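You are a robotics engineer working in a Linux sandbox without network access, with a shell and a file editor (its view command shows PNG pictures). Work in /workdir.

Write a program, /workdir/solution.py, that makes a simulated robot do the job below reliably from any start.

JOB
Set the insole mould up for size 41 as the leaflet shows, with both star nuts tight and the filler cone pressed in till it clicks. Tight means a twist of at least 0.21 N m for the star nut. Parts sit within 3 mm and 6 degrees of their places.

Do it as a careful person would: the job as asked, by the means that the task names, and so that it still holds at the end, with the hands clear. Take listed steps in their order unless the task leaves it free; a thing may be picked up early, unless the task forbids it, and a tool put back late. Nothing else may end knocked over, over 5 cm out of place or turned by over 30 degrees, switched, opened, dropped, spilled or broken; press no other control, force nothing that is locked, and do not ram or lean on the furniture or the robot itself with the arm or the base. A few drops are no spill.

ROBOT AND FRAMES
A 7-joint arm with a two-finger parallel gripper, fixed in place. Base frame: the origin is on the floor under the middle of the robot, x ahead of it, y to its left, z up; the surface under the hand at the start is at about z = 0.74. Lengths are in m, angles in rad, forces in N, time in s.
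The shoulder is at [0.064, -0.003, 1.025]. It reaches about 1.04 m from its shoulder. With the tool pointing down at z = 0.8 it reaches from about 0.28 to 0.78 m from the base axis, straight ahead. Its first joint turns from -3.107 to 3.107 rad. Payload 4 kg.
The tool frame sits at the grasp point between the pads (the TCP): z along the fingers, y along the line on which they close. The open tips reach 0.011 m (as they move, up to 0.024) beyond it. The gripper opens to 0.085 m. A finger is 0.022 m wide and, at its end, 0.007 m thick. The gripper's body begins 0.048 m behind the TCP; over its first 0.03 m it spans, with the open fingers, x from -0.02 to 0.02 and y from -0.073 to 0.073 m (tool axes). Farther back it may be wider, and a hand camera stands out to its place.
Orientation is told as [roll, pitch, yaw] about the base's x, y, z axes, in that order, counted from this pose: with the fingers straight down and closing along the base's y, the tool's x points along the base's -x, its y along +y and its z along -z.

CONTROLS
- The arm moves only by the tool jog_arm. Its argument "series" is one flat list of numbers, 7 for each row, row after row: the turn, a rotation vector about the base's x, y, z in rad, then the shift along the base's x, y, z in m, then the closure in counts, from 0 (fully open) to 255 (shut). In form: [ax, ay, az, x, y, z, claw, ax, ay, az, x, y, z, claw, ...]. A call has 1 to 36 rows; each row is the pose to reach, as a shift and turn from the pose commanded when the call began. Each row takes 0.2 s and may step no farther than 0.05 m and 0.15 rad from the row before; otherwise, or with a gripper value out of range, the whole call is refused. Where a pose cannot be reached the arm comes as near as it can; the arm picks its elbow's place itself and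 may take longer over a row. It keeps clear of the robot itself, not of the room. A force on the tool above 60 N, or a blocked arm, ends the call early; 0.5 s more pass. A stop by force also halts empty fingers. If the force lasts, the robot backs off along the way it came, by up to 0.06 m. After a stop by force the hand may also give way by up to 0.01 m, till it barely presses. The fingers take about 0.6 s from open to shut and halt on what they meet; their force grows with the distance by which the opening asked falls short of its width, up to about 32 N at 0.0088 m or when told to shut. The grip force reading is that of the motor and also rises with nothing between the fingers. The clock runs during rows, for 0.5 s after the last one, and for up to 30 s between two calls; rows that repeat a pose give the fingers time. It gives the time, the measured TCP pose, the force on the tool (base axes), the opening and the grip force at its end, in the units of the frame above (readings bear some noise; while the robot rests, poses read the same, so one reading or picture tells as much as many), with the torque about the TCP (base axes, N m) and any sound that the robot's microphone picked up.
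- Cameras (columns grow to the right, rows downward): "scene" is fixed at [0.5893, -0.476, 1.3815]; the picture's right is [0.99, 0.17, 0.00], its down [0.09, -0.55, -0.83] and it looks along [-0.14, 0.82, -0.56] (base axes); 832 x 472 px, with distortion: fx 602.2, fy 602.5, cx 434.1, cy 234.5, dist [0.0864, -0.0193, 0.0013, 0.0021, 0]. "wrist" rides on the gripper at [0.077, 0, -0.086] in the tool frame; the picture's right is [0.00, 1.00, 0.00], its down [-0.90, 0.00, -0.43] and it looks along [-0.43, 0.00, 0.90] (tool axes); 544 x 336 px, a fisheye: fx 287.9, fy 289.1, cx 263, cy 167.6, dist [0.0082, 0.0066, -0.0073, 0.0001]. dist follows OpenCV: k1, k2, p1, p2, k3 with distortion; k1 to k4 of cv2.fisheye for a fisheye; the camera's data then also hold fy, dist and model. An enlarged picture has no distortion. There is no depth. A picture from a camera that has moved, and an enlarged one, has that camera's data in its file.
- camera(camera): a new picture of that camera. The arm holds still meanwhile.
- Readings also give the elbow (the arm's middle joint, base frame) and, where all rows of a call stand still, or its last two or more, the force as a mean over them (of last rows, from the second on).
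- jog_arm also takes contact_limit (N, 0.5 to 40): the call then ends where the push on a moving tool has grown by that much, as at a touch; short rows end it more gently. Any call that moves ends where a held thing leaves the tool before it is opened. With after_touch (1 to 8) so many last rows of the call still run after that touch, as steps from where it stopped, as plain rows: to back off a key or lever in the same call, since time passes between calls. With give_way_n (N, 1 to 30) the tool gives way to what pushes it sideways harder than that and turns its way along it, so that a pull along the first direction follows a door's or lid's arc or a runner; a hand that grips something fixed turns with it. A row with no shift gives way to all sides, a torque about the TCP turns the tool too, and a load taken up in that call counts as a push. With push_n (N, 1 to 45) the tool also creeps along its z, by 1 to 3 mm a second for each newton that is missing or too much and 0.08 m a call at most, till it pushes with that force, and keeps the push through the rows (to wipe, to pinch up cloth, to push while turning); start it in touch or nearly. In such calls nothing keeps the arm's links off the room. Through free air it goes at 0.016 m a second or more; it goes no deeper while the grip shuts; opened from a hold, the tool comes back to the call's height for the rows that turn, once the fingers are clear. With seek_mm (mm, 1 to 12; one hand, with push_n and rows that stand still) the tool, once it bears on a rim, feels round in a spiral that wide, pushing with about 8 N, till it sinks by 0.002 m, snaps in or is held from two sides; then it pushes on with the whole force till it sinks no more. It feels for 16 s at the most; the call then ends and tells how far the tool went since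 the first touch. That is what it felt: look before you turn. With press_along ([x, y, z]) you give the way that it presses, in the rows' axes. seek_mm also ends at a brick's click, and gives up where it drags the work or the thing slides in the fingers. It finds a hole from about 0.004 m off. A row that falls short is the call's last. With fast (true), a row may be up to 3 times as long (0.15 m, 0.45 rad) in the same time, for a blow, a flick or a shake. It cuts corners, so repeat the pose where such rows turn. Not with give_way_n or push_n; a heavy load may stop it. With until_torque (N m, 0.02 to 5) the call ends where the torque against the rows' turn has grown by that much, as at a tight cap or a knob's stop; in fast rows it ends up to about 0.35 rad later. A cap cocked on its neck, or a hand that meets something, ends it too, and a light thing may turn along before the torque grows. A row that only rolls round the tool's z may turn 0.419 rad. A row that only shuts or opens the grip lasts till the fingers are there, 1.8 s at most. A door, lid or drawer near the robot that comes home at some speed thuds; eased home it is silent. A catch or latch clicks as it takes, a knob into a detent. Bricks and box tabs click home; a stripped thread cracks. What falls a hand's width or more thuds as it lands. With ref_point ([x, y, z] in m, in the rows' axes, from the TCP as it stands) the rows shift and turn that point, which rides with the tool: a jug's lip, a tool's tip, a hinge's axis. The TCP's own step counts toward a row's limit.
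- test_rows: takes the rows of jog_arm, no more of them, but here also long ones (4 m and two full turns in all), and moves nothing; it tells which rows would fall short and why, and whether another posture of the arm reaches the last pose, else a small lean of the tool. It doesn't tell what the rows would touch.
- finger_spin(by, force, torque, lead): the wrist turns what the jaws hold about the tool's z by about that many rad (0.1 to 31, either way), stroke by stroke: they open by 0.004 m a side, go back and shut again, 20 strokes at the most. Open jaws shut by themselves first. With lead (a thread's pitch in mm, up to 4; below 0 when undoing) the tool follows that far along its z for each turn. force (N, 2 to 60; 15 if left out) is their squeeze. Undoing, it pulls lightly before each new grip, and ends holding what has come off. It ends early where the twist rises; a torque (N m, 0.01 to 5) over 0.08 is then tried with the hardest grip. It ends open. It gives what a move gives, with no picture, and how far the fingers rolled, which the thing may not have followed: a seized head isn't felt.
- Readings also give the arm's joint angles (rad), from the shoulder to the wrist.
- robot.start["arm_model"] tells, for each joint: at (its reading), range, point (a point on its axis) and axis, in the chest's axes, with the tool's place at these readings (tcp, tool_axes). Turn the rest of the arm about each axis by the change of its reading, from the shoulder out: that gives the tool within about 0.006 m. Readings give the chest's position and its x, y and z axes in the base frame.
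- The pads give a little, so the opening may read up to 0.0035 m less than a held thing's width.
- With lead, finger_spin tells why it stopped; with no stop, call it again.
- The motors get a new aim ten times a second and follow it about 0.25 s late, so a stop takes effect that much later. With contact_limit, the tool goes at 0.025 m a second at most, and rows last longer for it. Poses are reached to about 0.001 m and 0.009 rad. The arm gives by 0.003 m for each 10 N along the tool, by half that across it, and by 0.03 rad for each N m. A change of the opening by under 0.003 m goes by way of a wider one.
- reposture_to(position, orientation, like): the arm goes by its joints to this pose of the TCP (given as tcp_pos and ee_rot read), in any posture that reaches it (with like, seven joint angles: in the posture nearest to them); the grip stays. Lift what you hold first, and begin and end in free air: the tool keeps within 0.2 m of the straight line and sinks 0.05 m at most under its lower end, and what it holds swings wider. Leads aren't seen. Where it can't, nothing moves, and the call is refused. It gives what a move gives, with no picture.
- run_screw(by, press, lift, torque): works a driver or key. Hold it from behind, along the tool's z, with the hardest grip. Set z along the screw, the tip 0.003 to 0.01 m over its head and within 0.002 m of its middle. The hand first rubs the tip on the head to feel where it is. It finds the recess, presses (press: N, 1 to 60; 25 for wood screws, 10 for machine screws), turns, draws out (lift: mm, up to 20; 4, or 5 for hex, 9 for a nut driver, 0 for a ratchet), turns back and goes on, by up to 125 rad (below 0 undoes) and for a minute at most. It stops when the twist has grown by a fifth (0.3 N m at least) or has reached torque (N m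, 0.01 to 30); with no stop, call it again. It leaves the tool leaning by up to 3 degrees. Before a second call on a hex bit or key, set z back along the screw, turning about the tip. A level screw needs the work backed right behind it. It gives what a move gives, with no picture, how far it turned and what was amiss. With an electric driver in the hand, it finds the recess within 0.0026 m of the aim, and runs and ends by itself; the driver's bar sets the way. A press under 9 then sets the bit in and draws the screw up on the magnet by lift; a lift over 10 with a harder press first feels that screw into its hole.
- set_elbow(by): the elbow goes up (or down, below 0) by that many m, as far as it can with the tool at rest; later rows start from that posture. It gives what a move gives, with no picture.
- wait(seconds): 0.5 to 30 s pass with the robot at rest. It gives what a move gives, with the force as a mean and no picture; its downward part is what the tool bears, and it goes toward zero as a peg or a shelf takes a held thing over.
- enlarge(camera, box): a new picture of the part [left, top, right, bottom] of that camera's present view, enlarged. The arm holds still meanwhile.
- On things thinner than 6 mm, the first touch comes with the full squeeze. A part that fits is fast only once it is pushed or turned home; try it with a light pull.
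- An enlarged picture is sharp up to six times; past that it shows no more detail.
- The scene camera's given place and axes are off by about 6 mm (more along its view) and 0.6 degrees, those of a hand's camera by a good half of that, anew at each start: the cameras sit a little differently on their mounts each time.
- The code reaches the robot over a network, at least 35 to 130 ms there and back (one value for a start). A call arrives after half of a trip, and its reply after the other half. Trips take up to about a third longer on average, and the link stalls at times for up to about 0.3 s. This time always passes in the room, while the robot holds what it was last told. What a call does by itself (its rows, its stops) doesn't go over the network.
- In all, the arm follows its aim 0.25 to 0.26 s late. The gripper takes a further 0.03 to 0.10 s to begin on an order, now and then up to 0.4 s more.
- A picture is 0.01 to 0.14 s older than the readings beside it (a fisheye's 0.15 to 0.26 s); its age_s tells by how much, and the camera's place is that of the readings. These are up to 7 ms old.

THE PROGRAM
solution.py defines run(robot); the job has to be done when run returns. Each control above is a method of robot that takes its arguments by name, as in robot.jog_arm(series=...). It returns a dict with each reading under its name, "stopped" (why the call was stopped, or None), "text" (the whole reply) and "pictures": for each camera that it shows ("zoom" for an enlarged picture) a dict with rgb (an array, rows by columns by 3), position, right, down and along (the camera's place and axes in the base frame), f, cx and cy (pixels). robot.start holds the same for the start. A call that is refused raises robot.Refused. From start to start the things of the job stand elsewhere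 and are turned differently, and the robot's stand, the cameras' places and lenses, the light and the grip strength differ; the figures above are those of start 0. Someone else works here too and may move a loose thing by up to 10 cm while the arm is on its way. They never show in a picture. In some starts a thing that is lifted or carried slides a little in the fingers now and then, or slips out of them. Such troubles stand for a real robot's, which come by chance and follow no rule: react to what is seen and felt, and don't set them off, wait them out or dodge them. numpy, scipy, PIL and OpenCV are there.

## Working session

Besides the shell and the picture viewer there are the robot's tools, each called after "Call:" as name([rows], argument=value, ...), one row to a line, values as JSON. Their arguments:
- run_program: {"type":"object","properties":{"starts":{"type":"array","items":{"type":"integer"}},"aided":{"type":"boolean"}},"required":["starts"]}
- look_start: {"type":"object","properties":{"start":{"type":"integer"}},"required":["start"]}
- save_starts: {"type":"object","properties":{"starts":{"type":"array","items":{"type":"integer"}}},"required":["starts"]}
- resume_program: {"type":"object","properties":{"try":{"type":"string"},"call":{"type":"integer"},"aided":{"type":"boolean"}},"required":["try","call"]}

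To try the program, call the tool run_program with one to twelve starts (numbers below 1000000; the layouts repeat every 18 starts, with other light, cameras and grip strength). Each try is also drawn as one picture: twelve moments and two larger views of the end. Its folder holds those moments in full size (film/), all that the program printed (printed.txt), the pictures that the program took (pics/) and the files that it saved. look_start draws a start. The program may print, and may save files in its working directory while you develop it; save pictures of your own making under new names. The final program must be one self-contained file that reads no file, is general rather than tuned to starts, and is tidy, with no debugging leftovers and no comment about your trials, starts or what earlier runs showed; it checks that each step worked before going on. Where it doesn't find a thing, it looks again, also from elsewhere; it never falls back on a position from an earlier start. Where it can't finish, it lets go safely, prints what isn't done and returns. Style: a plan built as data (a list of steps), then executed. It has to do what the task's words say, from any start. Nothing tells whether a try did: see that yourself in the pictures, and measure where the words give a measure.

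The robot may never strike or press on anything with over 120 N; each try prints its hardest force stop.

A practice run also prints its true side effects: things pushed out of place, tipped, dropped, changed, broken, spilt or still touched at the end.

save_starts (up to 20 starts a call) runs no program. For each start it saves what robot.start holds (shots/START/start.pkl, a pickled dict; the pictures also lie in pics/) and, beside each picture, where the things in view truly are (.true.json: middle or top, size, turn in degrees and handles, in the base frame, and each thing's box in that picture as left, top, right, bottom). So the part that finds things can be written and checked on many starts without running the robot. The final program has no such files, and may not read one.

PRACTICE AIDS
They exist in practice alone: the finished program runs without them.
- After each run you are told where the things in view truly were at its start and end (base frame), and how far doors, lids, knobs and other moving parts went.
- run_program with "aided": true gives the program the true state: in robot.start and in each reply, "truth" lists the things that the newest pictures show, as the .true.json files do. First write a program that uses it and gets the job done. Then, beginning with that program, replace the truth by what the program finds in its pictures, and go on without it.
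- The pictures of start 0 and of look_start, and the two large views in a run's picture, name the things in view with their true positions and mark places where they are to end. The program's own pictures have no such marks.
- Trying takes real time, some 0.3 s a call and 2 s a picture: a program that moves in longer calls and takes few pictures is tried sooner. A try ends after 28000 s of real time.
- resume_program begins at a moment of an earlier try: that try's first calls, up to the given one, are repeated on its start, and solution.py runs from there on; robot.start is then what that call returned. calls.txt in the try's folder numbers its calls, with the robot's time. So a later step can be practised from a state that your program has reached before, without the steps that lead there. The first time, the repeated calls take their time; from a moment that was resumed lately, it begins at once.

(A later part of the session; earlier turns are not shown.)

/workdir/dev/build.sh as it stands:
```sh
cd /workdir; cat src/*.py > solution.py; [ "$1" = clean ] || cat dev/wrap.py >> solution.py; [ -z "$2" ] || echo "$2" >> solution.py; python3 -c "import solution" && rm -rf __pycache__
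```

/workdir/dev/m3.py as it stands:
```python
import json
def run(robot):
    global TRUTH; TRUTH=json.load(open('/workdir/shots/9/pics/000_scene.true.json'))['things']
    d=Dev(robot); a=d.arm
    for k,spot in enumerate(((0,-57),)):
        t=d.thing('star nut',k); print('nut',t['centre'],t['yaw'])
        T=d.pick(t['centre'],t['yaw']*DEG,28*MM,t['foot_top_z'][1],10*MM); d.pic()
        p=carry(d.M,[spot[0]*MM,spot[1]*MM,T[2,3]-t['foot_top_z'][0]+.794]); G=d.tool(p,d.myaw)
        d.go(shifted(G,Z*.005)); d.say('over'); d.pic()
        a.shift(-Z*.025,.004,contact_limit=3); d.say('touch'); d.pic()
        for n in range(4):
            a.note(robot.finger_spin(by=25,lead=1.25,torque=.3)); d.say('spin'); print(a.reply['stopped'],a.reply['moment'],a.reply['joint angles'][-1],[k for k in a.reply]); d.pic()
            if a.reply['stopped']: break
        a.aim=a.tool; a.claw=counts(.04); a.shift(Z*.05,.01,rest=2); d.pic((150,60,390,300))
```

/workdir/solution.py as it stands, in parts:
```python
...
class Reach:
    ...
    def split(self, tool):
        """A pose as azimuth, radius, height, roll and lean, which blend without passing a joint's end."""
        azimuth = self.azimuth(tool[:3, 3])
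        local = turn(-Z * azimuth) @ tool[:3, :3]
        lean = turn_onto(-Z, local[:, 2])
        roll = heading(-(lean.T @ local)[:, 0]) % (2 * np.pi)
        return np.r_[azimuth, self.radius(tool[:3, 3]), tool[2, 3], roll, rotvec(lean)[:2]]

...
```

View /workdir/dev/v/u10.png

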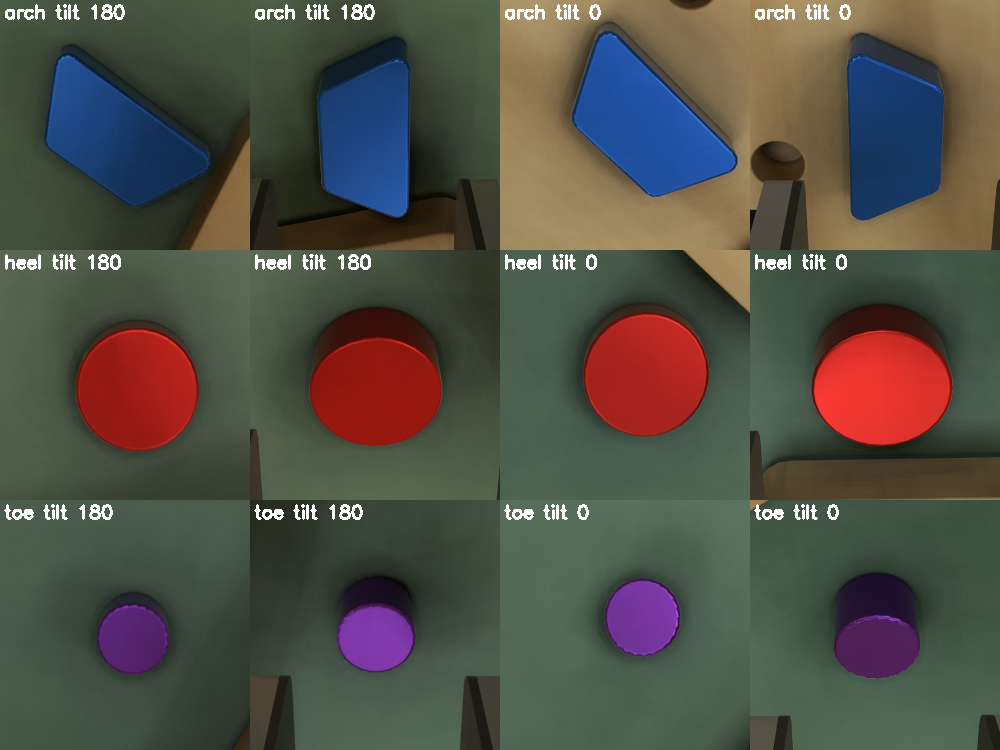

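View /workdir/runs/047_start177/film.png

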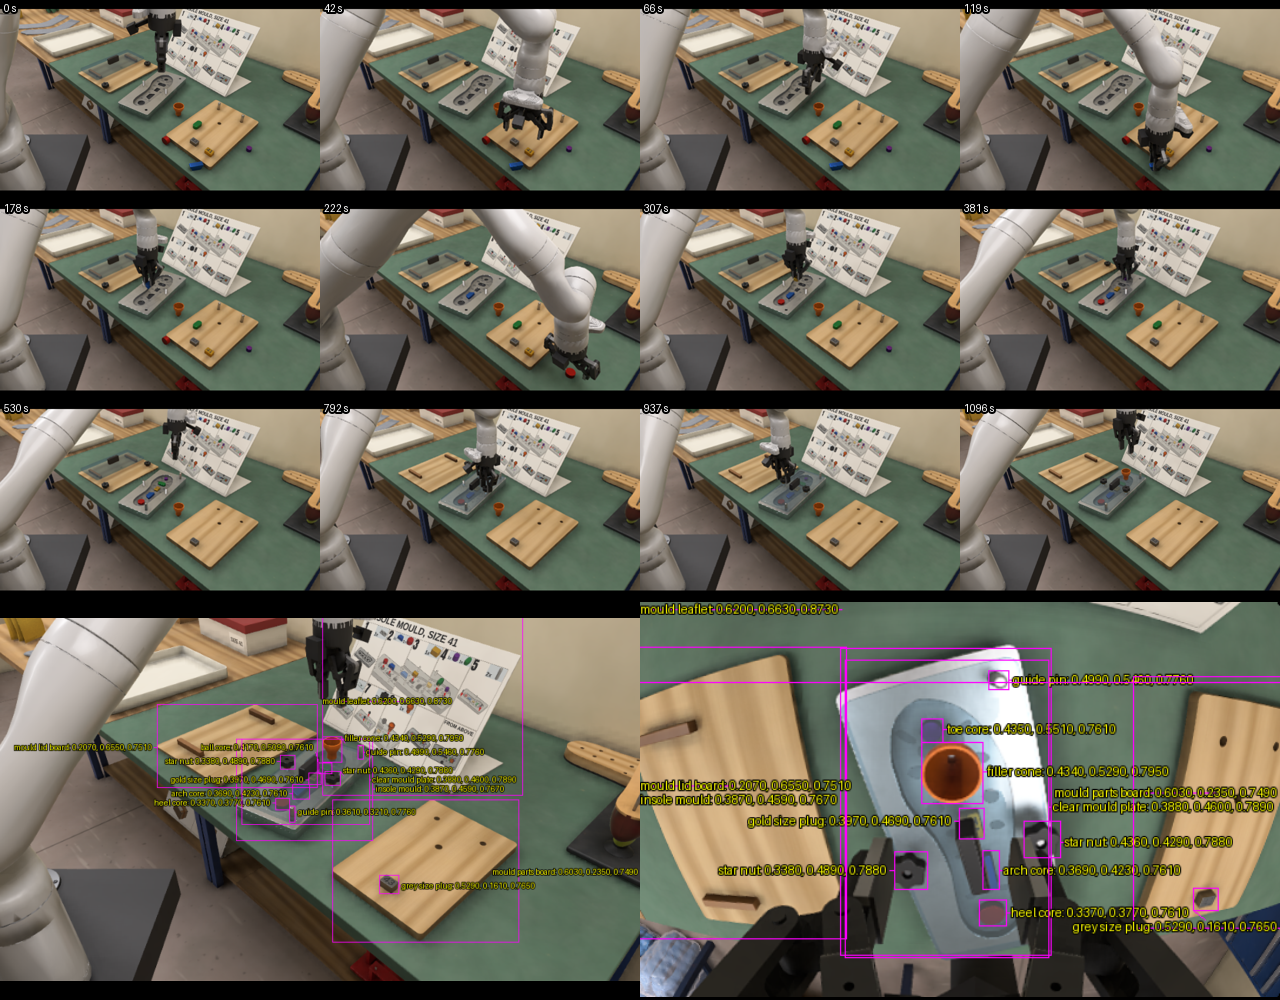

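```bash
cd /workdir; sh dev/build.sh "" "Dev.draw=False; Dev.drops={'clear plate':2}; PLAN=[PLAN[0],*PLAN[6:8],*PLAN[9:12]]"
```

```text
(no output)
```

Call:
run_program(starts=[2,5,9,12,17], aided=true)

```text
start 2: the program ran to its end; ended at 340 s after 187 calls; force stops 0; side effects: none; picture: runs/048_start2/film.png
truly, at the start (base frame, m): insole mould middle [0.481, 0.51, 0.767], turned -32.0 degrees; heel core middle [0.75, 0.168, 0.747], turned -8.0 degrees; arch core middle [0.636, 0.097, 0.747], turned 123.0 degrees; gold size plug middle [0.607, 0.154, 0.765], turned -45.0 degrees; ball core middle [0.582, 0.278, 0.765], turned -45.0 degrees; toe core middle [0.676, 0.156, 0.747], turned 17.0 degrees; guide pin middle [0.674, 0.377, 0.767], turned 135.0 degrees; guide pin middle [0.745, 0.306, 0.767], turned 135.0 degrees; clear mould plate middle [0.156, 0.725, 0.783], turned 45.0 degrees; star nut middle [0.197, 0.507, 0.749], turned 129.0 degrees; star nut middle [0.365, 0.351, 0.749], turned -103.0 degrees; filler cone middle [0.839, 0.246, 0.764], turned 52.0 degrees; mould lid board middle [0.186, 0.695, 0.751], turned -45.0 degrees
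truly, at the end (base frame, m): insole mould middle [0.481, 0.51, 0.767], turned -32.0 degrees; heel core middle [0.75, 0.168, 0.747], turned -8.0 degrees; arch core middle [0.636, 0.097, 0.747], turned 123.0 degrees; gold size plug middle [0.607, 0.154, 0.765], turned -45.0 degrees; ball core middle [0.582, 0.278, 0.765], turned -45.0 degrees; toe core middle [0.676, 0.156, 0.747], turned 17.0 degrees; guide pin middle [0.342, 0.537, 0.776], turned 137.0 degrees; guide pin middle [0.567, 0.398, 0.777], turned 134.0 degrees; clear mould plate middle [0.481, 0.51, 0.789], turned -32.0 degrees; star nut middle [0.197, 0.507, 0.749], turned 129.0 degrees; star nut middle [0.365, 0.351, 0.749], turned -103.0 degrees; filler cone middle [0.839, 0.246, 0.764], turned 52.0 degrees; mould parts board middle [0.639, 0.271, 0.749], turned -45.0 degrees; grey size plug middle [0.564, 0.197, 0.765], turned -45.0 degrees; mould leaflet middle [0.704, 0.662, 0.873], turned -48.0 degrees
setback: the clear plate left the fingers
setback: the clear plate left the fingers
done: the mould is set up for size 41
t=340 calls=187

start 5: the program ran to its end; ended at 384 s after 167 calls; force stops 0; side effects: none; picture: runs/048_start5/film.png
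truly, at the start (base frame, m): insole mould middle [0.426, 0.469, 0.767], turned -45.0 degrees; heel core middle [0.441, 0.158, 0.747], turned 180.0 degrees; arch core middle [0.758, 0.174, 0.747], turned -153.0 degrees; gold size plug middle [0.571, 0.119, 0.765], turned -45.0 degrees; ball core middle [0.547, 0.243, 0.765], turned -45.0 degrees; toe core middle [0.524, 0.54, 0.747], turned 120.0 degrees; guide pin middle [0.639, 0.342, 0.767], turned 135.0 degrees; guide pin middle [0.709, 0.271, 0.767], turned 135.0 degrees; clear mould plate middle [0.149, 0.676, 0.783], turned 42.0 degrees; star nut middle [0.33, 0.373, 0.749], turned 171.0 degrees; star nut middle [0.236, 0.432, 0.749], turned 32.0 degrees; filler cone middle [0.715, 0.346, 0.764], turned 10.0 degrees; grey size plug middle [0.529, 0.161, 0.765], turned -45.0 degrees
truly, at the end (base frame, m): insole mould middle [0.426, 0.469, 0.767], turned -45.0 degrees; heel core middle [0.441, 0.158, 0.747], turned 180.0 degrees; arch core middle [0.758, 0.174, 0.747], turned -153.0 degrees; gold size plug middle [0.571, 0.119, 0.765], turned -45.0 degrees; ball core middle [0.547, 0.243, 0.765], turned -45.0 degrees; toe core middle [0.524, 0.54, 0.747], turned 120.0 degrees; guide pin middle [0.298, 0.527, 0.777], turned 134.0 degrees; guide pin middle [0.485, 0.34, 0.777], turned 149.0 degrees; clear mould plate middle [0.427, 0.47, 0.789], turned -45.0 degrees; star nut middle [0.33, 0.373, 0.749], turned 171.0 degrees; star nut middle [0.236, 0.432, 0.749], turned 32.0 degrees; filler cone middle [0.715, 0.346, 0.764], turned 10.0 degrees; mould parts board middle [0.603, 0.235, 0.749], turned -45.0 degrees; grey size plug middle [0.529, 0.161, 0.765], turned -45.0 degrees; mould leaflet middle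 [0.57, 0.709, 0.873], turned -51.0 degrees
setback: the arm was stopped on its way
done: the mould is set up for size 41
t=384 calls=167

start 9: the program ran to its end; ended at 317 s after 165 calls; force stops 0; side effects: none; picture: runs/048_start9/film.png
truly, at the start (base frame, m): insole mould middle [0.353, 0.479, 0.767], turned -46.0 degrees; heel core middle [0.219, 0.443, 0.747], turned 97.0 degrees; arch core middle [0.716, 0.31, 0.747], turned -96.0 degrees; gold size plug middle [0.487, 0.118, 0.765], turned -43.0 degrees; ball core middle [0.458, 0.241, 0.765], turned -43.0 degrees; toe core middle [0.391, 0.209, 0.765], turned 169.0 degrees; guide pin middle [0.546, 0.343, 0.767], turned 137.0 degrees; guide pin middle [0.619, 0.275, 0.767], turned 137.0 degrees; clear mould plate middle [0.068, 0.686, 0.783], turned 42.0 degrees; star nut middle [0.254, 0.388, 0.749], turned 65.0 degrees; star nut middle [0.05, 0.497, 0.758], turned 126.0 degrees; filler cone middle [0.334, 0.322, 0.764], turned 4.0 degrees; grey size plug middle [0.443, 0.159, 0.765], turned -43.0 degrees; mould parts board middle [0.515, 0.236, 0.749], turned -43.0 degrees
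truly, at the end (base frame, m): insole mould middle [0.353, 0.479, 0.767], turned -46.0 degrees; heel core middle [0.219, 0.443, 0.747], turned 97.0 degrees; arch core middle [0.716, 0.31, 0.747], turned -96.0 degrees; gold size plug middle [0.487, 0.118, 0.765], turned -43.0 degrees; ball core middle [0.458, 0.241, 0.765], turned -43.0 degrees; toe core middle [0.391, 0.209, 0.765], turned 169.0 degrees; guide pin middle [0.225, 0.539, 0.776], turned 139.0 degrees; guide pin middle [0.409, 0.35, 0.776], turned 142.0 degrees; clear mould plate middle [0.353, 0.479, 0.789], turned -46.0 degrees; star nut middle [0.254, 0.388, 0.749], turned 65.0 degrees; star nut middle [0.05, 0.497, 0.758], turned 126.0 degrees; filler cone middle [0.334, 0.322, 0.764], turned 4.0 degrees; mould parts board middle [0.515, 0.236, 0.749], turned -43.0 degrees; grey size plug middle [0.443, 0.159, 0.765], turned -43.0 degrees; mould leaflet middle [0.526, 0.685, 0.873], turned -31.0 degrees
setback: the clear plate left the fingers
setback: the clear plate left the fingers
done: the mould is set up for size 41
t=317 calls=165

start 12: the program ran to its end; ended at 431 s after 196 calls; force stops 0; side effects: none; picture: runs/048_start12/film.png
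truly, at the start (base frame, m): insole mould middle [0.467, 0.359, 0.767], turned -45.0 degrees; heel core middle [0.356, 0.283, 0.747], turned -73.0 degrees; arch core middle [0.755, 0.183, 0.765], turned -36.0 degrees; gold size plug middle [0.593, 0.002, 0.765], turned -44.0 degrees; ball core middle [0.566, 0.125, 0.765], turned -44.0 degrees; toe core middle [0.777, 0.095, 0.747], turned -49.0 degrees; guide pin middle [0.655, 0.226, 0.767], turned 136.0 degrees; guide pin middle [0.727, 0.157, 0.767], turned 136.0 degrees; clear mould plate middle [0.16, 0.623, 0.783], turned 35.0 degrees; star nut middle [0.453, 0.551, 0.749], turned -92.0 degrees; star nut middle [0.585, 0.436, 0.749], turned 143.0 degrees; filler cone middle [0.698, -0.038, 0.764], turned -97.0 degrees; mould lid board middle [0.184, 0.588, 0.751], turned -55.0 degrees
truly, at the end (base frame, m): insole mould middle [0.467, 0.359, 0.767], turned -45.0 degrees; heel core middle [0.356, 0.283, 0.747], turned -73.0 degrees; arch core middle [0.755, 0.183, 0.765], turned -36.0 degrees; gold size plug middle [0.593, 0.002, 0.765], turned -44.0 degrees; ball core middle [0.566, 0.125, 0.765], turned -44.0 degrees; toe core middle [0.777, 0.095, 0.747], turned -49.0 degrees; guide pin middle [0.338, 0.417, 0.776], turned 138.0 degrees; guide pin middle [0.525, 0.231, 0.776], turned 134.0 degrees; clear mould plate middle [0.468, 0.36, 0.789], turned -45.0 degrees; star nut middle [0.585, 0.436, 0.749], turned 143.0 degrees; filler cone middle [0.698, -0.038, 0.764], turned -97.0 degrees; mould parts board middle [0.622, 0.119, 0.749], turned -44.0 degrees; grey size plug middle [0.55, 0.043, 0.765], turned -44.0 degrees; mould leaflet middle [0.663, 0.562, 0.873], turned -48.0 degrees
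setback: the clear plate left the fingers
setback: the arm was stopped on its way
done: the mould is set up for size 41
t=431 calls=196

start 17: the program ran to its end; ended at 314 s after 162 calls; force stops 0; side effects: none; picture: runs/048_start17/film.png
truly, at the start (base frame, m): insole mould middle [0.486, 0.386, 0.767], turned -47.0 degrees; heel core middle [0.675, 0.38, 0.747], turned -160.0 degrees; arch core middle [0.676, -0.033, 0.747], turned -112.0 degrees; gold size plug middle [0.617, 0.048, 0.765], turned -48.0 degrees; ball core middle [0.599, 0.172, 0.765], turned -48.0 degrees; toe core middle [0.357, 0.32, 0.747], turned -116.0 degrees; guide pin middle [0.695, 0.267, 0.767], turned 132.0 degrees; guide pin middle [0.762, 0.193, 0.767], turned 132.0 degrees; clear mould plate middle [0.233, 0.593, 0.769], turned 141.0 degrees; star nut middle [0.233, 0.429, 0.758], turned 22.0 degrees; star nut middle [0.468, 0.212, 0.749], turned 152.0 degrees; filler cone middle [0.864, 0.134, 0.764], turned 76.0 degrees; grey size plug middle [0.577, 0.092, 0.765], turned -48.0 degrees; mould parts board middle [0.655, 0.163, 0.749], turned -48.0 degrees
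truly, at the end (base frame, m): insole mould middle [0.486, 0.386, 0.767], turned -47.0 degrees; heel core middle [0.675, 0.38, 0.747], turned -160.0 degrees; arch core middle [0.676, -0.033, 0.747], turned -112.0 degrees; gold size plug middle [0.617, 0.048, 0.765], turned -48.0 degrees; ball core middle [0.599, 0.172, 0.765], turned -48.0 degrees; toe core middle [0.357, 0.32, 0.747], turned -116.0 degrees; guide pin middle [0.359, 0.448, 0.776], turned 135.0 degrees; guide pin middle [0.54, 0.256, 0.776], turned 130.0 degrees; clear mould plate middle [0.486, 0.386, 0.789], turned -46.0 degrees; star nut middle [0.233, 0.429, 0.758], turned 22.0 degrees; star nut middle [0.468, 0.212, 0.749], turned 152.0 degrees; filler cone middle [0.864, 0.134, 0.764], turned 76.0 degrees; mould parts board middle [0.655, 0.163, 0.749], turned -48.0 degrees; grey size plug middle [0.577, 0.092, 0.765], turned -48.0 degrees; mould leaflet middle [0.673, 0.623, 0.873], turned -51.0 degrees
setback: the clear plate left the fingers
done: the mould is set up for size 41
t=314 calls=162
```

```bash
cd /workdir; sh dev/build.sh clean; cmp solution.py dev/clean_046.py && echo clean; for d in runs/048_*; do echo "== $d"; grep -c INJECTED $d/trace.txt; grep "recognise clear plate 3\|> press\|PRINT" $d/trace.txt | cut -c1-130 | tail -14; done
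```

```text
clean
== runs/048_start12
2
 106 #57    recognise clear plate 3 q0.83 (159.5 623.0 783.0 y34.8 t0.2) err[-0.5 -0.  -0. ] y35 t0
 145 #76    -> press -0.0003
 184 #98    -> press -0.0001
 213 #113 PRINT setback: the clear plate left the fingers
 237 #122    recognise clear plate 3 q0.29 (468.0 350.0 787.4 y-44.8 t6.6) err[ 32.  -96.   -1.6] y-31 t0
 268 #130    recognise clear plate 3 q0.17 (251.2 245.8 760.0 y136.0 t0.0) err[-184.8 -200.2  -29. ] y-31 t0
 304 #136    recognise clear plate 3 q0.70 (435.7 446.4 789.0 y-31.0 t0.0) err[-0.3  0.4  0. ] y-31 t0
 333 #148 PRINT setback: the arm was stopped on its way
 361 #160    recognise clear plate 3 q0.65 (431.4 450.5 799.3 y-30.6 t9.5) err[ 0.4  0.5 -0.7] y-31 t9
 397 #176    -> press -0.0005
 429 #195 PRINT done: the mould is set up for size 41
== runs/048_start17
1
 100 #53    recognise clear plate 3 q0.73 (232.9 593.8 769.0 y141.0 t0.0) err[-0.1  0.8  0. ] y141 t0
 143 #73    -> press 0.0005
 180 #97    -> press -0.0002
 209 #113 PRINT setback: the clear plate left the fingers
 232 #122    recognise clear plate 3 q0.66 (457.1 433.2 805.3 y-71.8 t9.5) err[ 0.1  0.2 -0.7] y-72 t9
 279 #143    -> press -0.0004
 312 #161 PRINT done: the mould is set up for size 41
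== runs/048_start2
2
  95 #53    recognise clear plate 3 q0.82 (156.2 725.4 783.0 y45.0 t0.3) err[0.2 0.4 0. ] y45 t0
 133 #72    -> press 0.0002
 168 #96    -> press -0.0001
 191 #113 PRINT setback: the clear plate left the fingers
 213 #123    recognise clear plate 3 q0.73 (155.1 726.4 783.0 y44.4 t0.0) err[0.1 0.4 0. ] y44 t0
 239 #137 PRINT setback: the clear plate left the fingers
 260 #146    recognise clear plate 3 q0.83 (234.8 692.0 779.0 y31.1 t7.3) err[-0.2 -0.  -0. ] y31 t7
 307 #168    -> press 0.0002
 338 #186 PRINT done: the mould is set up for size 41
== runs/048_start5
2
  92 #52    recognise clear plate 3 q0.78 (149.2 676.4 781.3 y41.8 t0.0) err[ 0.2  0.4 -1.7] y42 t0
 149 #72    -> press 0.0003
 187 #92    -> press 0.0001
 216 #108 PRINT setback: the arm was stopped on its way
 243 #119    recognise clear plate 3 q0.23 (399.9 486.8 775.7 y-45.4 t0.5) err[  27.9 -102.2  -18.3] y-18 t9
 273 #127    recognise clear plate 3 q0.17 (237.5 335.7 760.0 y-43.8 t0.0) err[-134.5 -253.3  -34. ] y-18 t9
 315 #135    recognise clear plate 3 q0.56 (371.6 588.7 794.4 y-17.9 t9.3) err[-0.4 -0.3  0.4] y-18 t9
 352 #149    -> press 0.0000
 383 #166 PRINT done: the mould is set up for size 41
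== runs/048_start9
2
  88 #51    recognise clear plate 3 q0.82 (68.2 686.6 783.1 y41.9 t0.2) err[0.2 0.6 0.1] y42 t0
 127 #69    -> press -0.0001
 159 #90    -> press 0.0004
 182 #107 PRINT setback: the clear plate left the fingers
 206 #116    recognise clear plate 3 q0.90 (108.9 671.4 783.0 y30.9 t0.0) err[-0.1  0.4  0. ] y31 t0
 232 #127 PRINT setback: the clear plate left the fingers
 253 #136    recognise clear plate 3 q0.87 (109.8 671.5 783.0 y29.7 t0.0) err[-0.2 -0.5  0. ] y30 t0
 290 #151    -> press 0.0004
 315 #164 PRINT done: the mould is set up for size 41
```

Call:
run_program(starts=[159,178,179,180,181,182,183,184,185,186,187,188])

```text
start 159: the program ran to its end; ended at 1081 s after 472 calls; force stops 0; side effects: none; picture: runs/049_start159/film.png
truly, at the start (base frame, m): insole mould middle [0.387, 0.459, 0.767], turned 59.0 degrees; heel core middle [0.436, 0.178, 0.754], turned -46.0 degrees; arch core middle [0.527, 0.076, 0.751], turned 12.0 degrees; gold size plug middle [0.571, 0.119, 0.765], turned -45.0 degrees; ball core middle [0.547, 0.243, 0.765], turned -45.0 degrees; toe core middle [0.706, 0.151, 0.747], turned 66.0 degrees; guide pin middle [0.639, 0.342, 0.767], turned 135.0 degrees; guide pin middle [0.709, 0.271, 0.767], turned 135.0 degrees; clear mould plate middle [0.176, 0.683, 0.783], turned 48.0 degrees; star nut middle [0.341, 0.699, 0.758], turned -53.0 degrees; star nut middle [0.17, 0.498, 0.758], turned -61.0 degrees; filler cone middle [0.483, 0.321, 0.764], turned -152.0 degrees; grey size plug middle [0.529, 0.161, 0.765], turned -45.0 degrees; mould parts board middle [0.603, 0.235, 0.749], turned -45.0 degrees
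truly, at the end (base frame, m): insole mould middle [0.387, 0.459, 0.767], turned 59.0 degrees; heel core middle [0.337, 0.377, 0.761], turned -126.0 degrees; arch core middle [0.369, 0.423, 0.761], turned 58.0 degrees; gold size plug middle [0.397, 0.469, 0.761], turned 59.0 degrees; ball core middle [0.417, 0.51, 0.761], turned -122.0 degrees; toe core middle [0.435, 0.551, 0.761], turned 66.0 degrees; guide pin middle [0.361, 0.32, 0.776], turned 137.0 degrees; guide pin middle [0.499, 0.546, 0.776], turned 137.0 degrees; clear mould plate middle [0.387, 0.46, 0.789], turned 59.0 degrees; star nut middle [0.338, 0.489, 0.788], turned -82.0 degrees; star nut middle [0.435, 0.429, 0.788], turned -78.0 degrees; filler cone middle [0.434, 0.528, 0.795], turned -155.0 degrees; mould leaflet middle [0.62, 0.663, 0.873], turned -49.0 degrees; mould lid board middle [0.207, 0.655, 0.751], turned -42.0 degrees; mould parts board middle [0.603, 0.236, 0.749], turned -45.0 degrees; grey size plug middle [0.529, 0.161, 0.765], turned -45.0 degrees
done: the mould is set up for size 41

start 178: the program ran to its end; ended at 950 s after 375 calls; force stops 0; side effects: none; picture: runs/049_start178/film.png
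truly, at the start (base frame, m): insole mould middle [0.471, 0.425, 0.767], turned -42.0 degrees; heel core middle [0.783, 0.173, 0.747], turned 66.0 degrees; arch core middle [0.757, 0.324, 0.747], turned 169.0 degrees; gold size plug middle [0.607, 0.083, 0.765], turned -45.0 degrees; ball core middle [0.582, 0.207, 0.765], turned -45.0 degrees; toe core middle [0.486, 0.222, 0.747], turned 121.0 degrees; guide pin middle [0.674, 0.306, 0.767], turned 135.0 degrees; guide pin middle [0.745, 0.235, 0.767], turned 135.0 degrees; clear mould plate middle [0.183, 0.667, 0.783], turned 49.0 degrees; star nut middle [0.386, 0.272, 0.749], turned -36.0 degrees; star nut middle [0.308, 0.403, 0.749], turned 164.0 degrees; filler cone middle [0.577, 0.493, 0.764], turned 47.0 degrees; mould lid board middle [0.215, 0.64, 0.751], turned -41.0 degrees
truly, at the end (base frame, m): insole mould middle [0.471, 0.425, 0.767], turned -42.0 degrees; heel core middle [0.4, 0.489, 0.761], turned 158.0 degrees; arch core middle [0.439, 0.449, 0.761], turned -42.0 degrees; gold size plug middle [0.48, 0.413, 0.761], turned -42.0 degrees; ball core middle [0.516, 0.386, 0.761], turned -42.0 degrees; toe core middle [0.553, 0.361, 0.761], turned 120.0 degrees; guide pin middle [0.339, 0.475, 0.776], turned 131.0 degrees; guide pin middle [0.536, 0.3, 0.776], turned 136.0 degrees; clear mould plate middle [0.471, 0.425, 0.789], turned -41.0 degrees; star nut middle [0.433, 0.382, 0.788], turned -61.0 degrees; star nut middle [0.509, 0.467, 0.788], turned 116.0 degrees; filler cone middle [0.531, 0.367, 0.795], turned 49.0 degrees; mould parts board middle [0.639, 0.2, 0.749], turned -45.0 degrees; grey size plug middle [0.564, 0.126, 0.765], turned -45.0 degrees; mould leaflet middle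 [0.656, 0.624, 0.873], turned -48.0 degrees
done: the mould is set up for size 41

start 179: the program ran to its end; ended at 936 s after 377 calls; force stops 0; side effects: none; picture: runs/049_start179/film.png
truly, at the start (base frame, m): insole mould middle [0.486, 0.386, 0.767], turned -47.0 degrees; heel core middle [0.675, 0.38, 0.747], turned -160.0 degrees; arch core middle [0.676, -0.033, 0.747], turned -112.0 degrees; gold size plug middle [0.617, 0.048, 0.765], turned -48.0 degrees; ball core middle [0.599, 0.172, 0.765], turned -48.0 degrees; toe core middle [0.357, 0.32, 0.747], turned -116.0 degrees; guide pin middle [0.695, 0.267, 0.767], turned 132.0 degrees; guide pin middle [0.762, 0.193, 0.767], turned 132.0 degrees; clear mould plate middle [0.233, 0.593, 0.769], turned 141.0 degrees; star nut middle [0.233, 0.429, 0.758], turned 22.0 degrees; star nut middle [0.468, 0.212, 0.749], turned 152.0 degrees; filler cone middle [0.864, 0.134, 0.764], turned 76.0 degrees; grey size plug middle [0.577, 0.092, 0.765], turned -48.0 degrees; mould parts board middle [0.655, 0.163, 0.749], turned -48.0 degrees; mould leaflet middle [0.673, 0.623, 0.873], turned -51.0 degrees
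truly, at the end (base frame, m): insole mould middle [0.486, 0.386, 0.767], turned -47.0 degrees; heel core middle [0.42, 0.456, 0.761], turned -116.0 degrees; arch core middle [0.456, 0.413, 0.761], turned -46.0 degrees; gold size plug middle [0.493, 0.374, 0.761], turned -47.0 degrees; ball core middle [0.527, 0.344, 0.761], turned -47.0 degrees; toe core middle [0.562, 0.315, 0.761], turned -117.0 degrees; guide pin middle [0.359, 0.448, 0.776], turned 134.0 degrees; guide pin middle [0.541, 0.256, 0.776], turned 133.0 degrees; clear mould plate middle [0.486, 0.386, 0.789], turned -46.0 degrees; star nut middle [0.528, 0.425, 0.788], turned -7.0 degrees; star nut middle [0.445, 0.347, 0.788], turned 111.0 degrees; filler cone middle [0.541, 0.323, 0.795], turned 74.0 degrees; mould parts board middle [0.655, 0.163, 0.749], turned -48.0 degrees; grey size plug middle [0.577, 0.092, 0.765], turned -48.0 degrees; mould leaflet middle [0.673, 0.623, 0.873], turned -51.0 degrees; mould lid board middle [0.257, 0.609, 0.751], turned -43.0 degrees
done: the mould is set up for size 41

start 180: the program ran to its end; ended at 911 s after 339 calls; force stops 0; side effects: none; picture: runs/049_start180/film.png
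truly, at the start (base frame, m): insole mould middle [0.426, 0.403, 0.767], turned -72.0 degrees; heel core middle [0.686, 0.071, 0.747], turned 23.0 degrees; arch core middle [0.806, 0.274, 0.747], turned 42.0 degrees; gold size plug middle [0.607, 0.083, 0.765], turned -45.0 degrees; ball core middle [0.582, 0.207, 0.765], turned -45.0 degrees; toe core middle [0.706, 0.247, 0.765], turned -152.0 degrees; guide pin middle [0.674, 0.306, 0.767], turned 135.0 degrees; guide pin middle [0.745, 0.235, 0.767], turned 135.0 degrees; clear mould plate middle [0.164, 0.685, 0.783], turned 45.0 degrees; star nut middle [0.179, 0.544, 0.758], turned -87.0 degrees; star nut middle [0.592, 0.476, 0.749], turned -64.0 degrees; filler cone middle [0.805, 0.144, 0.764], turned 7.0 degrees; grey size plug middle [0.564, 0.126, 0.765], turned -45.0 degrees; mould parts board middle [0.639, 0.2, 0.749], turned -45.0 degrees
truly, at the end (base frame, m): insole mould middle [0.426, 0.403, 0.767], turned -72.0 degrees; heel core middle [0.396, 0.494, 0.761], turned 67.0 degrees; arch core middle [0.41, 0.44, 0.761], turned -72.0 degrees; gold size plug middle [0.427, 0.389, 0.761], turned -72.0 degrees; ball core middle [0.445, 0.347, 0.761], turned -72.0 degrees; toe core middle [0.465, 0.307, 0.761], turned -153.0 degrees; guide pin middle [0.337, 0.513, 0.776], turned 138.0 degrees; guide pin middle [0.42, 0.262, 0.776], turned 133.0 degrees; clear mould plate middle [0.426, 0.403, 0.789], turned -72.0 degrees; star nut middle [0.48, 0.421, 0.788], turned -92.0 degrees; star nut middle [0.372, 0.385, 0.788], turned -31.0 degrees; filler cone middle [0.448, 0.323, 0.795], turned 10.0 degrees; grey size plug middle [0.564, 0.126, 0.765], turned -45.0 degrees; mould parts board middle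 [0.639, 0.2, 0.749], turned -45.0 degrees; mould leaflet middle [0.655, 0.621, 0.873], turned -45.0 degrees
done: the mould is set up for size 41

start 181: the program ran to its end; ended at 1011 s after 406 calls; force stops 0; side effects: none; picture: runs/049_start181/film.png
truly, at the start (base frame, m): insole mould middle [0.4, 0.369, 0.767], turned -137.0 degrees; heel core middle [0.577, 0.365, 0.747], turned 63.0 degrees; arch core middle [0.681, 0.103, 0.747], turned -70.0 degrees; gold size plug middle [0.528, 0.074, 0.765], turned -45.0 degrees; ball core middle [0.502, 0.198, 0.765], turned -45.0 degrees; toe core middle [0.702, 0.209, 0.765], turned 8.0 degrees; guide pin middle [0.594, 0.297, 0.767], turned 135.0 degrees; guide pin middle [0.665, 0.227, 0.767], turned 135.0 degrees; clear mould plate middle [0.055, 0.728, 0.768], turned -44.0 degrees; star nut middle [0.266, 0.525, 0.749], turned 26.0 degrees; star nut middle [0.189, 0.419, 0.749], turned -125.0 degrees; filler cone middle [0.655, 0.368, 0.755], turned -56.0 degrees; grey size plug middle [0.485, 0.116, 0.765], turned -45.0 degrees; mould parts board middle [0.559, 0.191, 0.749], turned -45.0 degrees
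truly, at the end (base frame, m): insole mould middle [0.4, 0.369, 0.767], turned -137.0 degrees; heel core middle [0.47, 0.434, 0.761], turned 89.0 degrees; arch core middle [0.427, 0.398, 0.761], turned -138.0 degrees; gold size plug middle [0.388, 0.362, 0.761], turned -137.0 degrees; ball core middle [0.357, 0.328, 0.761], turned 43.0 degrees; toe core middle [0.328, 0.293, 0.761], turned 0.0 degrees; guide pin middle [0.463, 0.495, 0.776], turned 134.0 degrees; guide pin middle [0.269, 0.316, 0.776], turned 132.0 degrees; clear mould plate middle [0.399, 0.369, 0.789], turned -137.0 degrees; star nut middle [0.361, 0.411, 0.788], turned 24.0 degrees; star nut middle [0.438, 0.327, 0.788], turned -160.0 degrees; filler cone middle [0.335, 0.316, 0.795], turned 103.0 degrees; mould parts board middle [0.559, 0.191, 0.749], turned -45.0 degrees; grey size plug middle [0.485, 0.116, 0.765], turned -45.0 degrees; mould leaflet middle [0.629, 0.593, 0.873], turned -34.0 degrees; mould lid board middle [0.147, 0.635, 0.751], turned -45.0 degrees
done: the mould is set up for size 41

start 182: the program ran to its end; ended at 1062 s after 436 calls; force stops 0; side effects: none; picture: runs/049_start182/film.png
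truly, at the start (base frame, m): insole mould middle [0.481, 0.51, 0.767], turned -32.0 degrees; heel core middle [0.75, 0.168, 0.747], turned -8.0 degrees; arch core middle [0.636, 0.097, 0.747], turned 123.0 degrees; gold size plug middle [0.607, 0.154, 0.765], turned -45.0 degrees; ball core middle [0.582, 0.278, 0.765], turned -45.0 degrees; toe core middle [0.676, 0.156, 0.747], turned 17.0 degrees; guide pin middle [0.674, 0.377, 0.767], turned 135.0 degrees; guide pin middle [0.745, 0.306, 0.767], turned 135.0 degrees; clear mould plate middle [0.156, 0.725, 0.783], turned 45.0 degrees; star nut middle [0.197, 0.507, 0.749], turned 129.0 degrees; star nut middle [0.365, 0.351, 0.749], turned -103.0 degrees; filler cone middle [0.839, 0.246, 0.764], turned 52.0 degrees; grey size plug middle [0.564, 0.197, 0.765], turned -45.0 degrees; mould parts board middle [0.639, 0.271, 0.749], turned -45.0 degrees
truly, at the end (base frame, m): insole mould middle [0.48, 0.51, 0.767], turned -32.0 degrees; heel core middle [0.399, 0.561, 0.761], turned 24.0 degrees; arch core middle [0.445, 0.528, 0.761], turned 148.0 degrees; gold size plug middle [0.491, 0.501, 0.761], turned -32.0 degrees; ball core middle [0.531, 0.48, 0.761], turned -31.0 degrees; toe core middle [0.573, 0.461, 0.761], turned -86.0 degrees; guide pin middle [0.342, 0.537, 0.776], turned 137.0 degrees; guide pin middle [0.566, 0.398, 0.776], turned 155.0 degrees; clear mould plate middle [0.479, 0.51, 0.789], turned -32.0 degrees; star nut middle [0.51, 0.559, 0.788], turned 70.0 degrees; star nut middle [0.45, 0.462, 0.788], turned -112.0 degrees; filler cone middle [0.548, 0.463, 0.795], turned 50.0 degrees; mould leaflet middle [0.704, 0.662, 0.873], turned -48.0 degrees; mould parts board middle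 [0.639, 0.271, 0.749], turned -45.0 degrees; grey size plug middle [0.564, 0.197, 0.765], turned -45.0 degrees
setback: the heel core left the fingers
setback: the toe core left the fingers
done: the mould is set up for size 41

start 183: the program ran to its end; ended at 902 s after 357 calls; force stops 0; side effects: none; picture: runs/049_start183/film.png
truly, at the start (base frame, m): insole mould middle [0.443, 0.536, 0.767], turned 137.0 degrees; heel core middle [0.76, 0.332, 0.765], turned -68.0 degrees; arch core middle [0.34, 0.34, 0.747], turned 153.0 degrees; gold size plug middle [0.566, 0.194, 0.765], turned -47.0 degrees; ball core middle [0.545, 0.318, 0.765], turned -47.0 degrees; toe core middle [0.293, 0.526, 0.747], turned 130.0 degrees; guide pin middle [0.641, 0.414, 0.767], turned 133.0 degrees; guide pin middle [0.709, 0.341, 0.767], turned 133.0 degrees; clear mould plate middle [0.171, 0.769, 0.783], turned 43.0 degrees; star nut middle [0.225, 0.606, 0.758], turned -109.0 degrees; star nut middle [0.269, 0.661, 0.758], turned 176.0 degrees; filler cone middle [0.75, 0.234, 0.764], turned -117.0 degrees; mould lid board middle [0.2, 0.738, 0.751], turned -47.0 degrees
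truly, at the end (base frame, m): insole mould middle [0.443, 0.536, 0.767], turned 137.0 degrees; heel core middle [0.513, 0.47, 0.761], turned -54.0 degrees; arch core middle [0.475, 0.511, 0.761], turned 137.0 degrees; gold size plug middle [0.435, 0.548, 0.761], turned 137.0 degrees; ball core middle [0.399, 0.575, 0.761], turned -43.0 degrees; toe core middle [0.362, 0.602, 0.761], turned 132.0 degrees; guide pin middle [0.574, 0.482, 0.776], turned 139.0 degrees; guide pin middle [0.38, 0.662, 0.776], turned 171.0 degrees; clear mould plate middle [0.443, 0.536, 0.789], turned 137.0 degrees; star nut middle [0.404, 0.494, 0.788], turned -124.0 degrees; star nut middle [0.482, 0.577, 0.788], turned 177.0 degrees; filler cone middle [0.384, 0.595, 0.795], turned -115.0 degrees; mould leaflet middle [0.587, 0.774, 0.873], turned -51.0 degrees; mould lid board middle [0.2, 0.738, 0.751], turned -47.0 degrees; mould parts board middle [0.602, 0.309, 0.749], turned -47.0 degrees; grey size plug middle [0.525, 0.238, 0.765], turned -47.0 degrees
done: the mould is set up for size 41

start 184: the program ran to its end; ended at 963 s after 382 calls; force stops 0; side effects: none; picture: runs/049_start184/film.png
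truly, at the start (base frame, m): insole mould middle [0.449, 0.423, 0.767], turned -56.0 degrees; heel core middle [0.471, 0.202, 0.747], turned -68.0 degrees; arch core middle [0.635, 0.239, 0.765], turned 37.0 degrees; gold size plug middle [0.607, 0.083, 0.765], turned -45.0 degrees; ball core middle [0.582, 0.207, 0.765], turned -45.0 degrees; toe core middle [0.767, 0.333, 0.747], turned 42.0 degrees; guide pin middle [0.674, 0.306, 0.767], turned 135.0 degrees; guide pin middle [0.745, 0.235, 0.767], turned 135.0 degrees; clear mould plate middle [0.145, 0.684, 0.783], turned 56.0 degrees; star nut middle [0.443, 0.622, 0.749], turned -53.0 degrees; star nut middle [0.335, 0.316, 0.749], turned 48.0 degrees; filler cone middle [0.817, 0.249, 0.764], turned -50.0 degrees; mould lid board middle [0.18, 0.661, 0.751], turned -34.0 degrees
truly, at the end (base frame, m): insole mould middle [0.449, 0.423, 0.767], turned -56.0 degrees; heel core middle [0.395, 0.502, 0.761], turned 12.0 degrees; arch core middle [0.423, 0.454, 0.761], turned -56.0 degrees; gold size plug middle [0.454, 0.409, 0.761], turned -56.0 degrees; ball core middle [0.483, 0.375, 0.761], turned -56.0 degrees; toe core middle [0.513, 0.341, 0.761], turned 121.0 degrees; guide pin middle [0.333, 0.504, 0.776], turned 138.0 degrees; guide pin middle [0.482, 0.286, 0.776], turned 136.0 degrees; clear mould plate middle [0.449, 0.423, 0.789], turned -55.0 degrees; star nut middle [0.496, 0.455, 0.788], turned -75.0 degrees; star nut middle [0.402, 0.391, 0.788], turned 45.0 degrees; filler cone middle [0.493, 0.353, 0.795], turned -52.0 degrees; mould parts board middle [0.639, 0.2, 0.749], turned -45.0 degrees; grey size plug middle [0.564, 0.126, 0.765], turned -45.0 degrees; mould leaflet middle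 [0.614, 0.667, 0.873], turned -43.0 degrees
done: the mould is set up for size 41

start 185: the program ran to its end; ended at 925 s after 347 calls; force stops 0; side effects: none; picture: runs/049_start185/film.png
truly, at the start (base frame, m): insole mould middle [0.426, 0.469, 0.767], turned -45.0 degrees; heel core middle [0.441, 0.158, 0.747], turned 180.0 degrees; arch core middle [0.758, 0.174, 0.747], turned -153.0 degrees; gold size plug middle [0.571, 0.119, 0.765], turned -45.0 degrees; ball core middle [0.547, 0.243, 0.765], turned -45.0 degrees; toe core middle [0.524, 0.54, 0.747], turned 120.0 degrees; guide pin middle [0.639, 0.342, 0.767], turned 135.0 degrees; guide pin middle [0.709, 0.271, 0.767], turned 135.0 degrees; clear mould plate middle [0.149, 0.676, 0.783], turned 42.0 degrees; star nut middle [0.33, 0.373, 0.749], turned 171.0 degrees; star nut middle [0.236, 0.432, 0.749], turned 32.0 degrees; filler cone middle [0.715, 0.346, 0.764], turned 10.0 degrees; grey size plug middle [0.529, 0.161, 0.765], turned -45.0 degrees; mould parts board middle [0.603, 0.235, 0.749], turned -45.0 degrees
truly, at the end (base frame, m): insole mould middle [0.426, 0.469, 0.767], turned -45.0 degrees; heel core middle [0.359, 0.537, 0.761], turned -162.0 degrees; arch core middle [0.396, 0.495, 0.761], turned -45.0 degrees; gold size plug middle [0.435, 0.456, 0.761], turned -45.0 degrees; ball core middle [0.469, 0.428, 0.761], turned -45.0 degrees; toe core middle [0.505, 0.4, 0.761], turned 117.0 degrees; guide pin middle [0.298, 0.527, 0.776], turned 131.0 degrees; guide pin middle [0.484, 0.34, 0.776], turned 131.0 degrees; clear mould plate middle [0.426, 0.47, 0.789], turned -45.0 degrees; star nut middle [0.386, 0.428, 0.788], turned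 177.0 degrees; star nut middle [0.467, 0.509, 0.788], turned -4.0 degrees; filler cone middle [0.482, 0.408, 0.795], turned 11.0 degrees; mould parts board middle [0.603, 0.235, 0.749], turned -45.0 degrees; grey size plug middle [0.529, 0.161, 0.765], turned -45.0 degrees; mould leaflet middle [0.57, 0.709, 0.873], turned -51.0 degrees; mould lid board middle [0.177, 0.644, 0.751], turned -48.0 degrees
setback: the arch core left the fingers
done: the mould is set up for size 41

start 186: the program ran to its end; ended at 1028 s after 404 calls; force stops 0; side effects: none; picture: runs/049_start186/film.png
truly, at the start (base frame, m): insole mould middle [0.422, 0.46, 0.767], turned -56.0 degrees; heel core middle [0.339, 0.27, 0.747], turned -115.0 degrees; arch core middle [0.621, 0.37, 0.75], turned 132.0 degrees; gold size plug middle [0.536, 0.083, 0.765], turned -45.0 degrees; ball core middle [0.511, 0.207, 0.765], turned -45.0 degrees; toe core middle [0.236, 0.359, 0.747], turned 56.0 degrees; guide pin middle [0.603, 0.306, 0.767], turned 135.0 degrees; guide pin middle [0.674, 0.235, 0.767], turned 135.0 degrees; clear mould plate middle [0.115, 0.679, 0.783], turned 43.0 degrees; star nut middle [0.295, 0.636, 0.758], turned 26.0 degrees; star nut middle [0.152, 0.567, 0.758], turned 126.0 degrees; filler cone middle [0.458, 0.085, 0.764], turned -51.0 degrees; mould lid board middle [0.144, 0.649, 0.751], turned -47.0 degrees
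truly, at the end (base frame, m): insole mould middle [0.422, 0.46, 0.767], turned -56.0 degrees; heel core middle [0.368, 0.539, 0.761], turned -159.0 degrees; arch core middle [0.397, 0.491, 0.761], turned -56.0 degrees; gold size plug middle [0.428, 0.446, 0.761], turned -56.0 degrees; ball core middle [0.456, 0.411, 0.761], turned -56.0 degrees; toe core middle [0.486, 0.378, 0.761], turned 61.0 degrees; guide pin middle [0.307, 0.541, 0.776], turned 136.0 degrees; guide pin middle [0.455, 0.322, 0.776], turned 136.0 degrees; clear mould plate middle [0.423, 0.459, 0.789], turned -55.0 degrees; star nut middle [0.375, 0.428, 0.788], turned -13.0 degrees; star nut middle [0.469, 0.492, 0.788], turned 106.0 degrees; filler cone middle [0.467, 0.389, 0.795], turned -47.0 degrees; mould leaflet middle [0.577, 0.627, 0.873], turned -48.0 degrees; mould parts board middle [0.568, 0.2, 0.749], turned -45.0 degrees; grey size plug middle [0.494, 0.126, 0.765], turned -45.0 degrees
done: the mould is set up for size 41

start 187: the program ran to its end; ended at 1017 s after 434 calls; force stops 0; side effects: none; picture: runs/049_start187/film.png
truly, at the start (base frame, m): insole mould middle [0.462, 0.433, 0.767], turned -45.0 degrees; heel core middle [0.353, 0.231, 0.747], turned 60.0 degrees; arch core middle [0.496, 0.261, 0.747], turned 136.0 degrees; gold size plug middle [0.594, 0.078, 0.765], turned -46.0 degrees; ball core middle [0.572, 0.202, 0.765], turned -46.0 degrees; toe core middle [0.424, 0.3, 0.747], turned 173.0 degrees; guide pin middle [0.666, 0.299, 0.767], turned 134.0 degrees; guide pin middle [0.736, 0.227, 0.767], turned 134.0 degrees; clear mould plate middle [0.149, 0.729, 0.769], turned 126.0 degrees; star nut middle [0.364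, 0.334, 0.749], turned -76.0 degrees; star nut middle [0.494, 0.574, 0.749], turned 17.0 degrees; filler cone middle [0.687, 0.018, 0.764], turned 128.0 degrees; grey size plug middle [0.553, 0.122, 0.765], turned -46.0 degrees; mould parts board middle [0.629, 0.194, 0.749], turned -46.0 degrees
truly, at the end (base frame, m): insole mould middle [0.462, 0.434, 0.767], turned -45.0 degrees; heel core middle [0.394, 0.502, 0.761], turned 73.0 degrees; arch core middle [0.431, 0.459, 0.761], turned -45.0 degrees; gold size plug middle [0.469, 0.422, 0.761], turned -46.0 degrees; ball core middle [0.504, 0.393, 0.761], turned -45.0 degrees; toe core middle [0.54, 0.365, 0.761], turned 176.0 degrees; guide pin middle [0.333, 0.492, 0.776], turned 141.0 degrees; guide pin middle [0.519, 0.305, 0.776], turned 125.0 degrees; clear mould plate middle [0.461, 0.434, 0.789], turned -45.0 degrees; star nut middle [0.421, 0.393, 0.788], turned -123.0 degrees; star nut middle [0.502, 0.474, 0.788], turned -24.0 degrees; filler cone middle [0.517, 0.372, 0.795], turned 128.0 degrees; mould parts board middle [0.629, 0.194, 0.749], turned -46.0 degrees; grey size plug middle [0.553, 0.122, 0.765], turned -46.0 degrees; mould leaflet middle [0.623, 0.648, 0.873], turned -44.0 degrees; mould lid board middle [0.235, 0.646, 0.751], turned -47.0 degrees
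done: the mould is set up for size 41

start 188: the program ran to its end; ended at 966 s after 401 calls; force stops 0; side effects: none; picture: runs/049_start188/film.png
truly, at the start (base frame, m): insole mould middle [0.517, 0.353, 0.767], turned -24.0 degrees; heel core middle [0.775, 0.002, 0.747], turned 137.0 degrees; arch core middle [0.5, 0.01, 0.747], turned 143.0 degrees; gold size plug middle [0.642, -0.023, 0.765], turned -45.0 degrees; ball core middle [0.617, 0.101, 0.765], turned -45.0 degrees; toe core middle [0.617, -0.086, 0.747], turned -49.0 degrees; guide pin middle [0.709, 0.2, 0.767], turned 135.0 degrees; guide pin middle [0.78, 0.129, 0.767], turned 135.0 degrees; clear mould plate middle [0.199, 0.575, 0.783], turned 45.0 degrees; star nut middle [0.412, 0.213, 0.749], turned 116.0 degrees; star nut middle [0.319, 0.541, 0.758], turned -127.0 degrees; filler cone middle [0.432, 0.128, 0.764], turned 151.0 degrees; mould lid board middle [0.228, 0.546, 0.751], turned -45.0 degrees
truly, at the end (base frame, m): insole mould middle [0.517, 0.353, 0.767], turned -24.0 degrees; heel core middle [0.429, 0.391, 0.761], turned 97.0 degrees; arch core middle [0.479, 0.366, 0.761], turned -24.0 degrees; gold size plug middle [0.528, 0.344, 0.761], turned -23.0 degrees; ball core middle [0.572, 0.33, 0.761], turned -24.0 degrees; toe core middle [0.615, 0.317, 0.761], turned -123.0 degrees; guide pin middle [0.376, 0.361, 0.776], turned -170.0 degrees; guide pin middle [0.617, 0.254, 0.776], turned -170.0 degrees; clear mould plate middle [0.516, 0.354, 0.789], turned -24.0 degrees; star nut middle [0.494, 0.301, 0.788], turned 78.0 degrees; star nut middle [0.54, 0.405, 0.788], turned -163.0 degrees; filler cone middle [0.591, 0.317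, 0.795], turned 159.0 degrees; mould leaflet middle [0.703, 0.516, 0.873], turned -42.0 degrees; mould parts board middle [0.674, 0.094, 0.749], turned -45.0 degrees; grey size plug middle [0.6, 0.02, 0.765], turned -45.0 degrees
done: the mould is set up for size 41
```

```bash
cd /workdir; cmp solution.py runs/049_start188/solution.py && cmp solution.py runs/046_start160/solution.py && echo "same file as tried"; awk 'length>120' solution.py | wc -l; grep -nE "open\(|truth|Dev\b|pickle|TODO" solution.py; grep -H setback runs/04[679]_*/printed.txt; grep -l "^done" runs/04[679]_*/printed.txt | wc -l
python3 - <<'EOF'
src=open('/tmp/m3.py').read()
D={159:"387 459 59|337 377 369 423 397 469 417 510 435 551 361 320 499 546 387 460 338 489 435 429 434 528|58 59 -122 59",
178:"471 425 -42|400 489 439 449 480 413 516 386 553 361 339 475 536 300 471 425 433 382 509 467 531 367|-42 -42 -42 -41",
179:"486 386 -47|420 456 456 413 493 374 527 344 562 315 359 448 541 256 486 386 528 425 445 347 541 323|-46 -47 -47 -46",
180:"426 403 -72|396 494 410 440 427 389 445 347 465 307 337 513 420 262 426 403 480 421 372 385 448 323|-72 -72 -72 -72",
181:"400 369 -137|470 434 427 398 388 362 357 328 328 293 463 495 269 316 399 369 361 411 438 327 335 316|-138 -137 43 -137",
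182:"480 510 -32|399 561 445 528 491 501 531 480 573 461 342 537 566 398 479 510 510 559 450 462 548 463|148 -32 -31 -32",
183:"443 536 137|513 470 475 511 435 548 399 575 362 602 574 482 380 662 443 536 404 494 482 577 384 595|137 137 -43 137",
184:"449 423 -56|395 502 423 454 454 409 483 375 513 341 333 504 482 286 449 423 496 455 402 391 493 353|-56 -56 -56 -55",
185:"426 469 -45|359 537 396 495 435 456 469 428 505 400 298 527 484 340 426 470 386 428 467 509 482 408|-45 -45 -45 -45",
186:"422 460 -56|368 539 397 491 428 446 456 411 486 378 307 541 455 322 423 459 375 428 469 492 467 389|-56 -56 -56 -55",
187:"462 434 -45|394 502 431 459 469 422 504 393 540 365 333 492 519 305 461 434 421 393 502 474 517 372|-45 -46 -45 -45",
188:"517 353 -24|429 391 479 366 528 344 572 330 615 317 376 361 617 254 516 354 494 301 540 405 591 317|-24 -23 -24 -24"}
import numpy as np
exec('S='+src.split('\nS=')[1])
EOF
```

```text
same file as tried
0
runs/046_start161/printed.txt:setback: the size plug 41 left the fingers
runs/046_start162/printed.txt:setback: the toe core left the fingers
runs/049_start182/printed.txt:setback: the heel core left the fingers
runs/049_start182/printed.txt:setback: the toe core left the fingers
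runs/049_start185/printed.txt:setback: the arch core left the fingers
30
159 max 1.1 mm (part 10) yaw 1.0
178 max 0.8 mm (part 5) yaw 1.0
179 max 0.9 mm (part 6) yaw 1.0
180 max 1.1 mm (part 10) yaw 0.0
181 max 2.1 mm (part 10) yaw 1.0
182 max 1.2 mm (part 2) yaw 1.0
183 max 0.8 mm (part 6) yaw 0.0
184 max 0.9 mm (part 2) yaw 1.0
185 max 1.6 mm (part 2) yaw 0.0
186 max 1.4 mm (part 7) yaw 1.0
187 max 1.5 mm (part 10) yaw 1.0
188 max 1.4 mm (part 7) yaw 1.0
```

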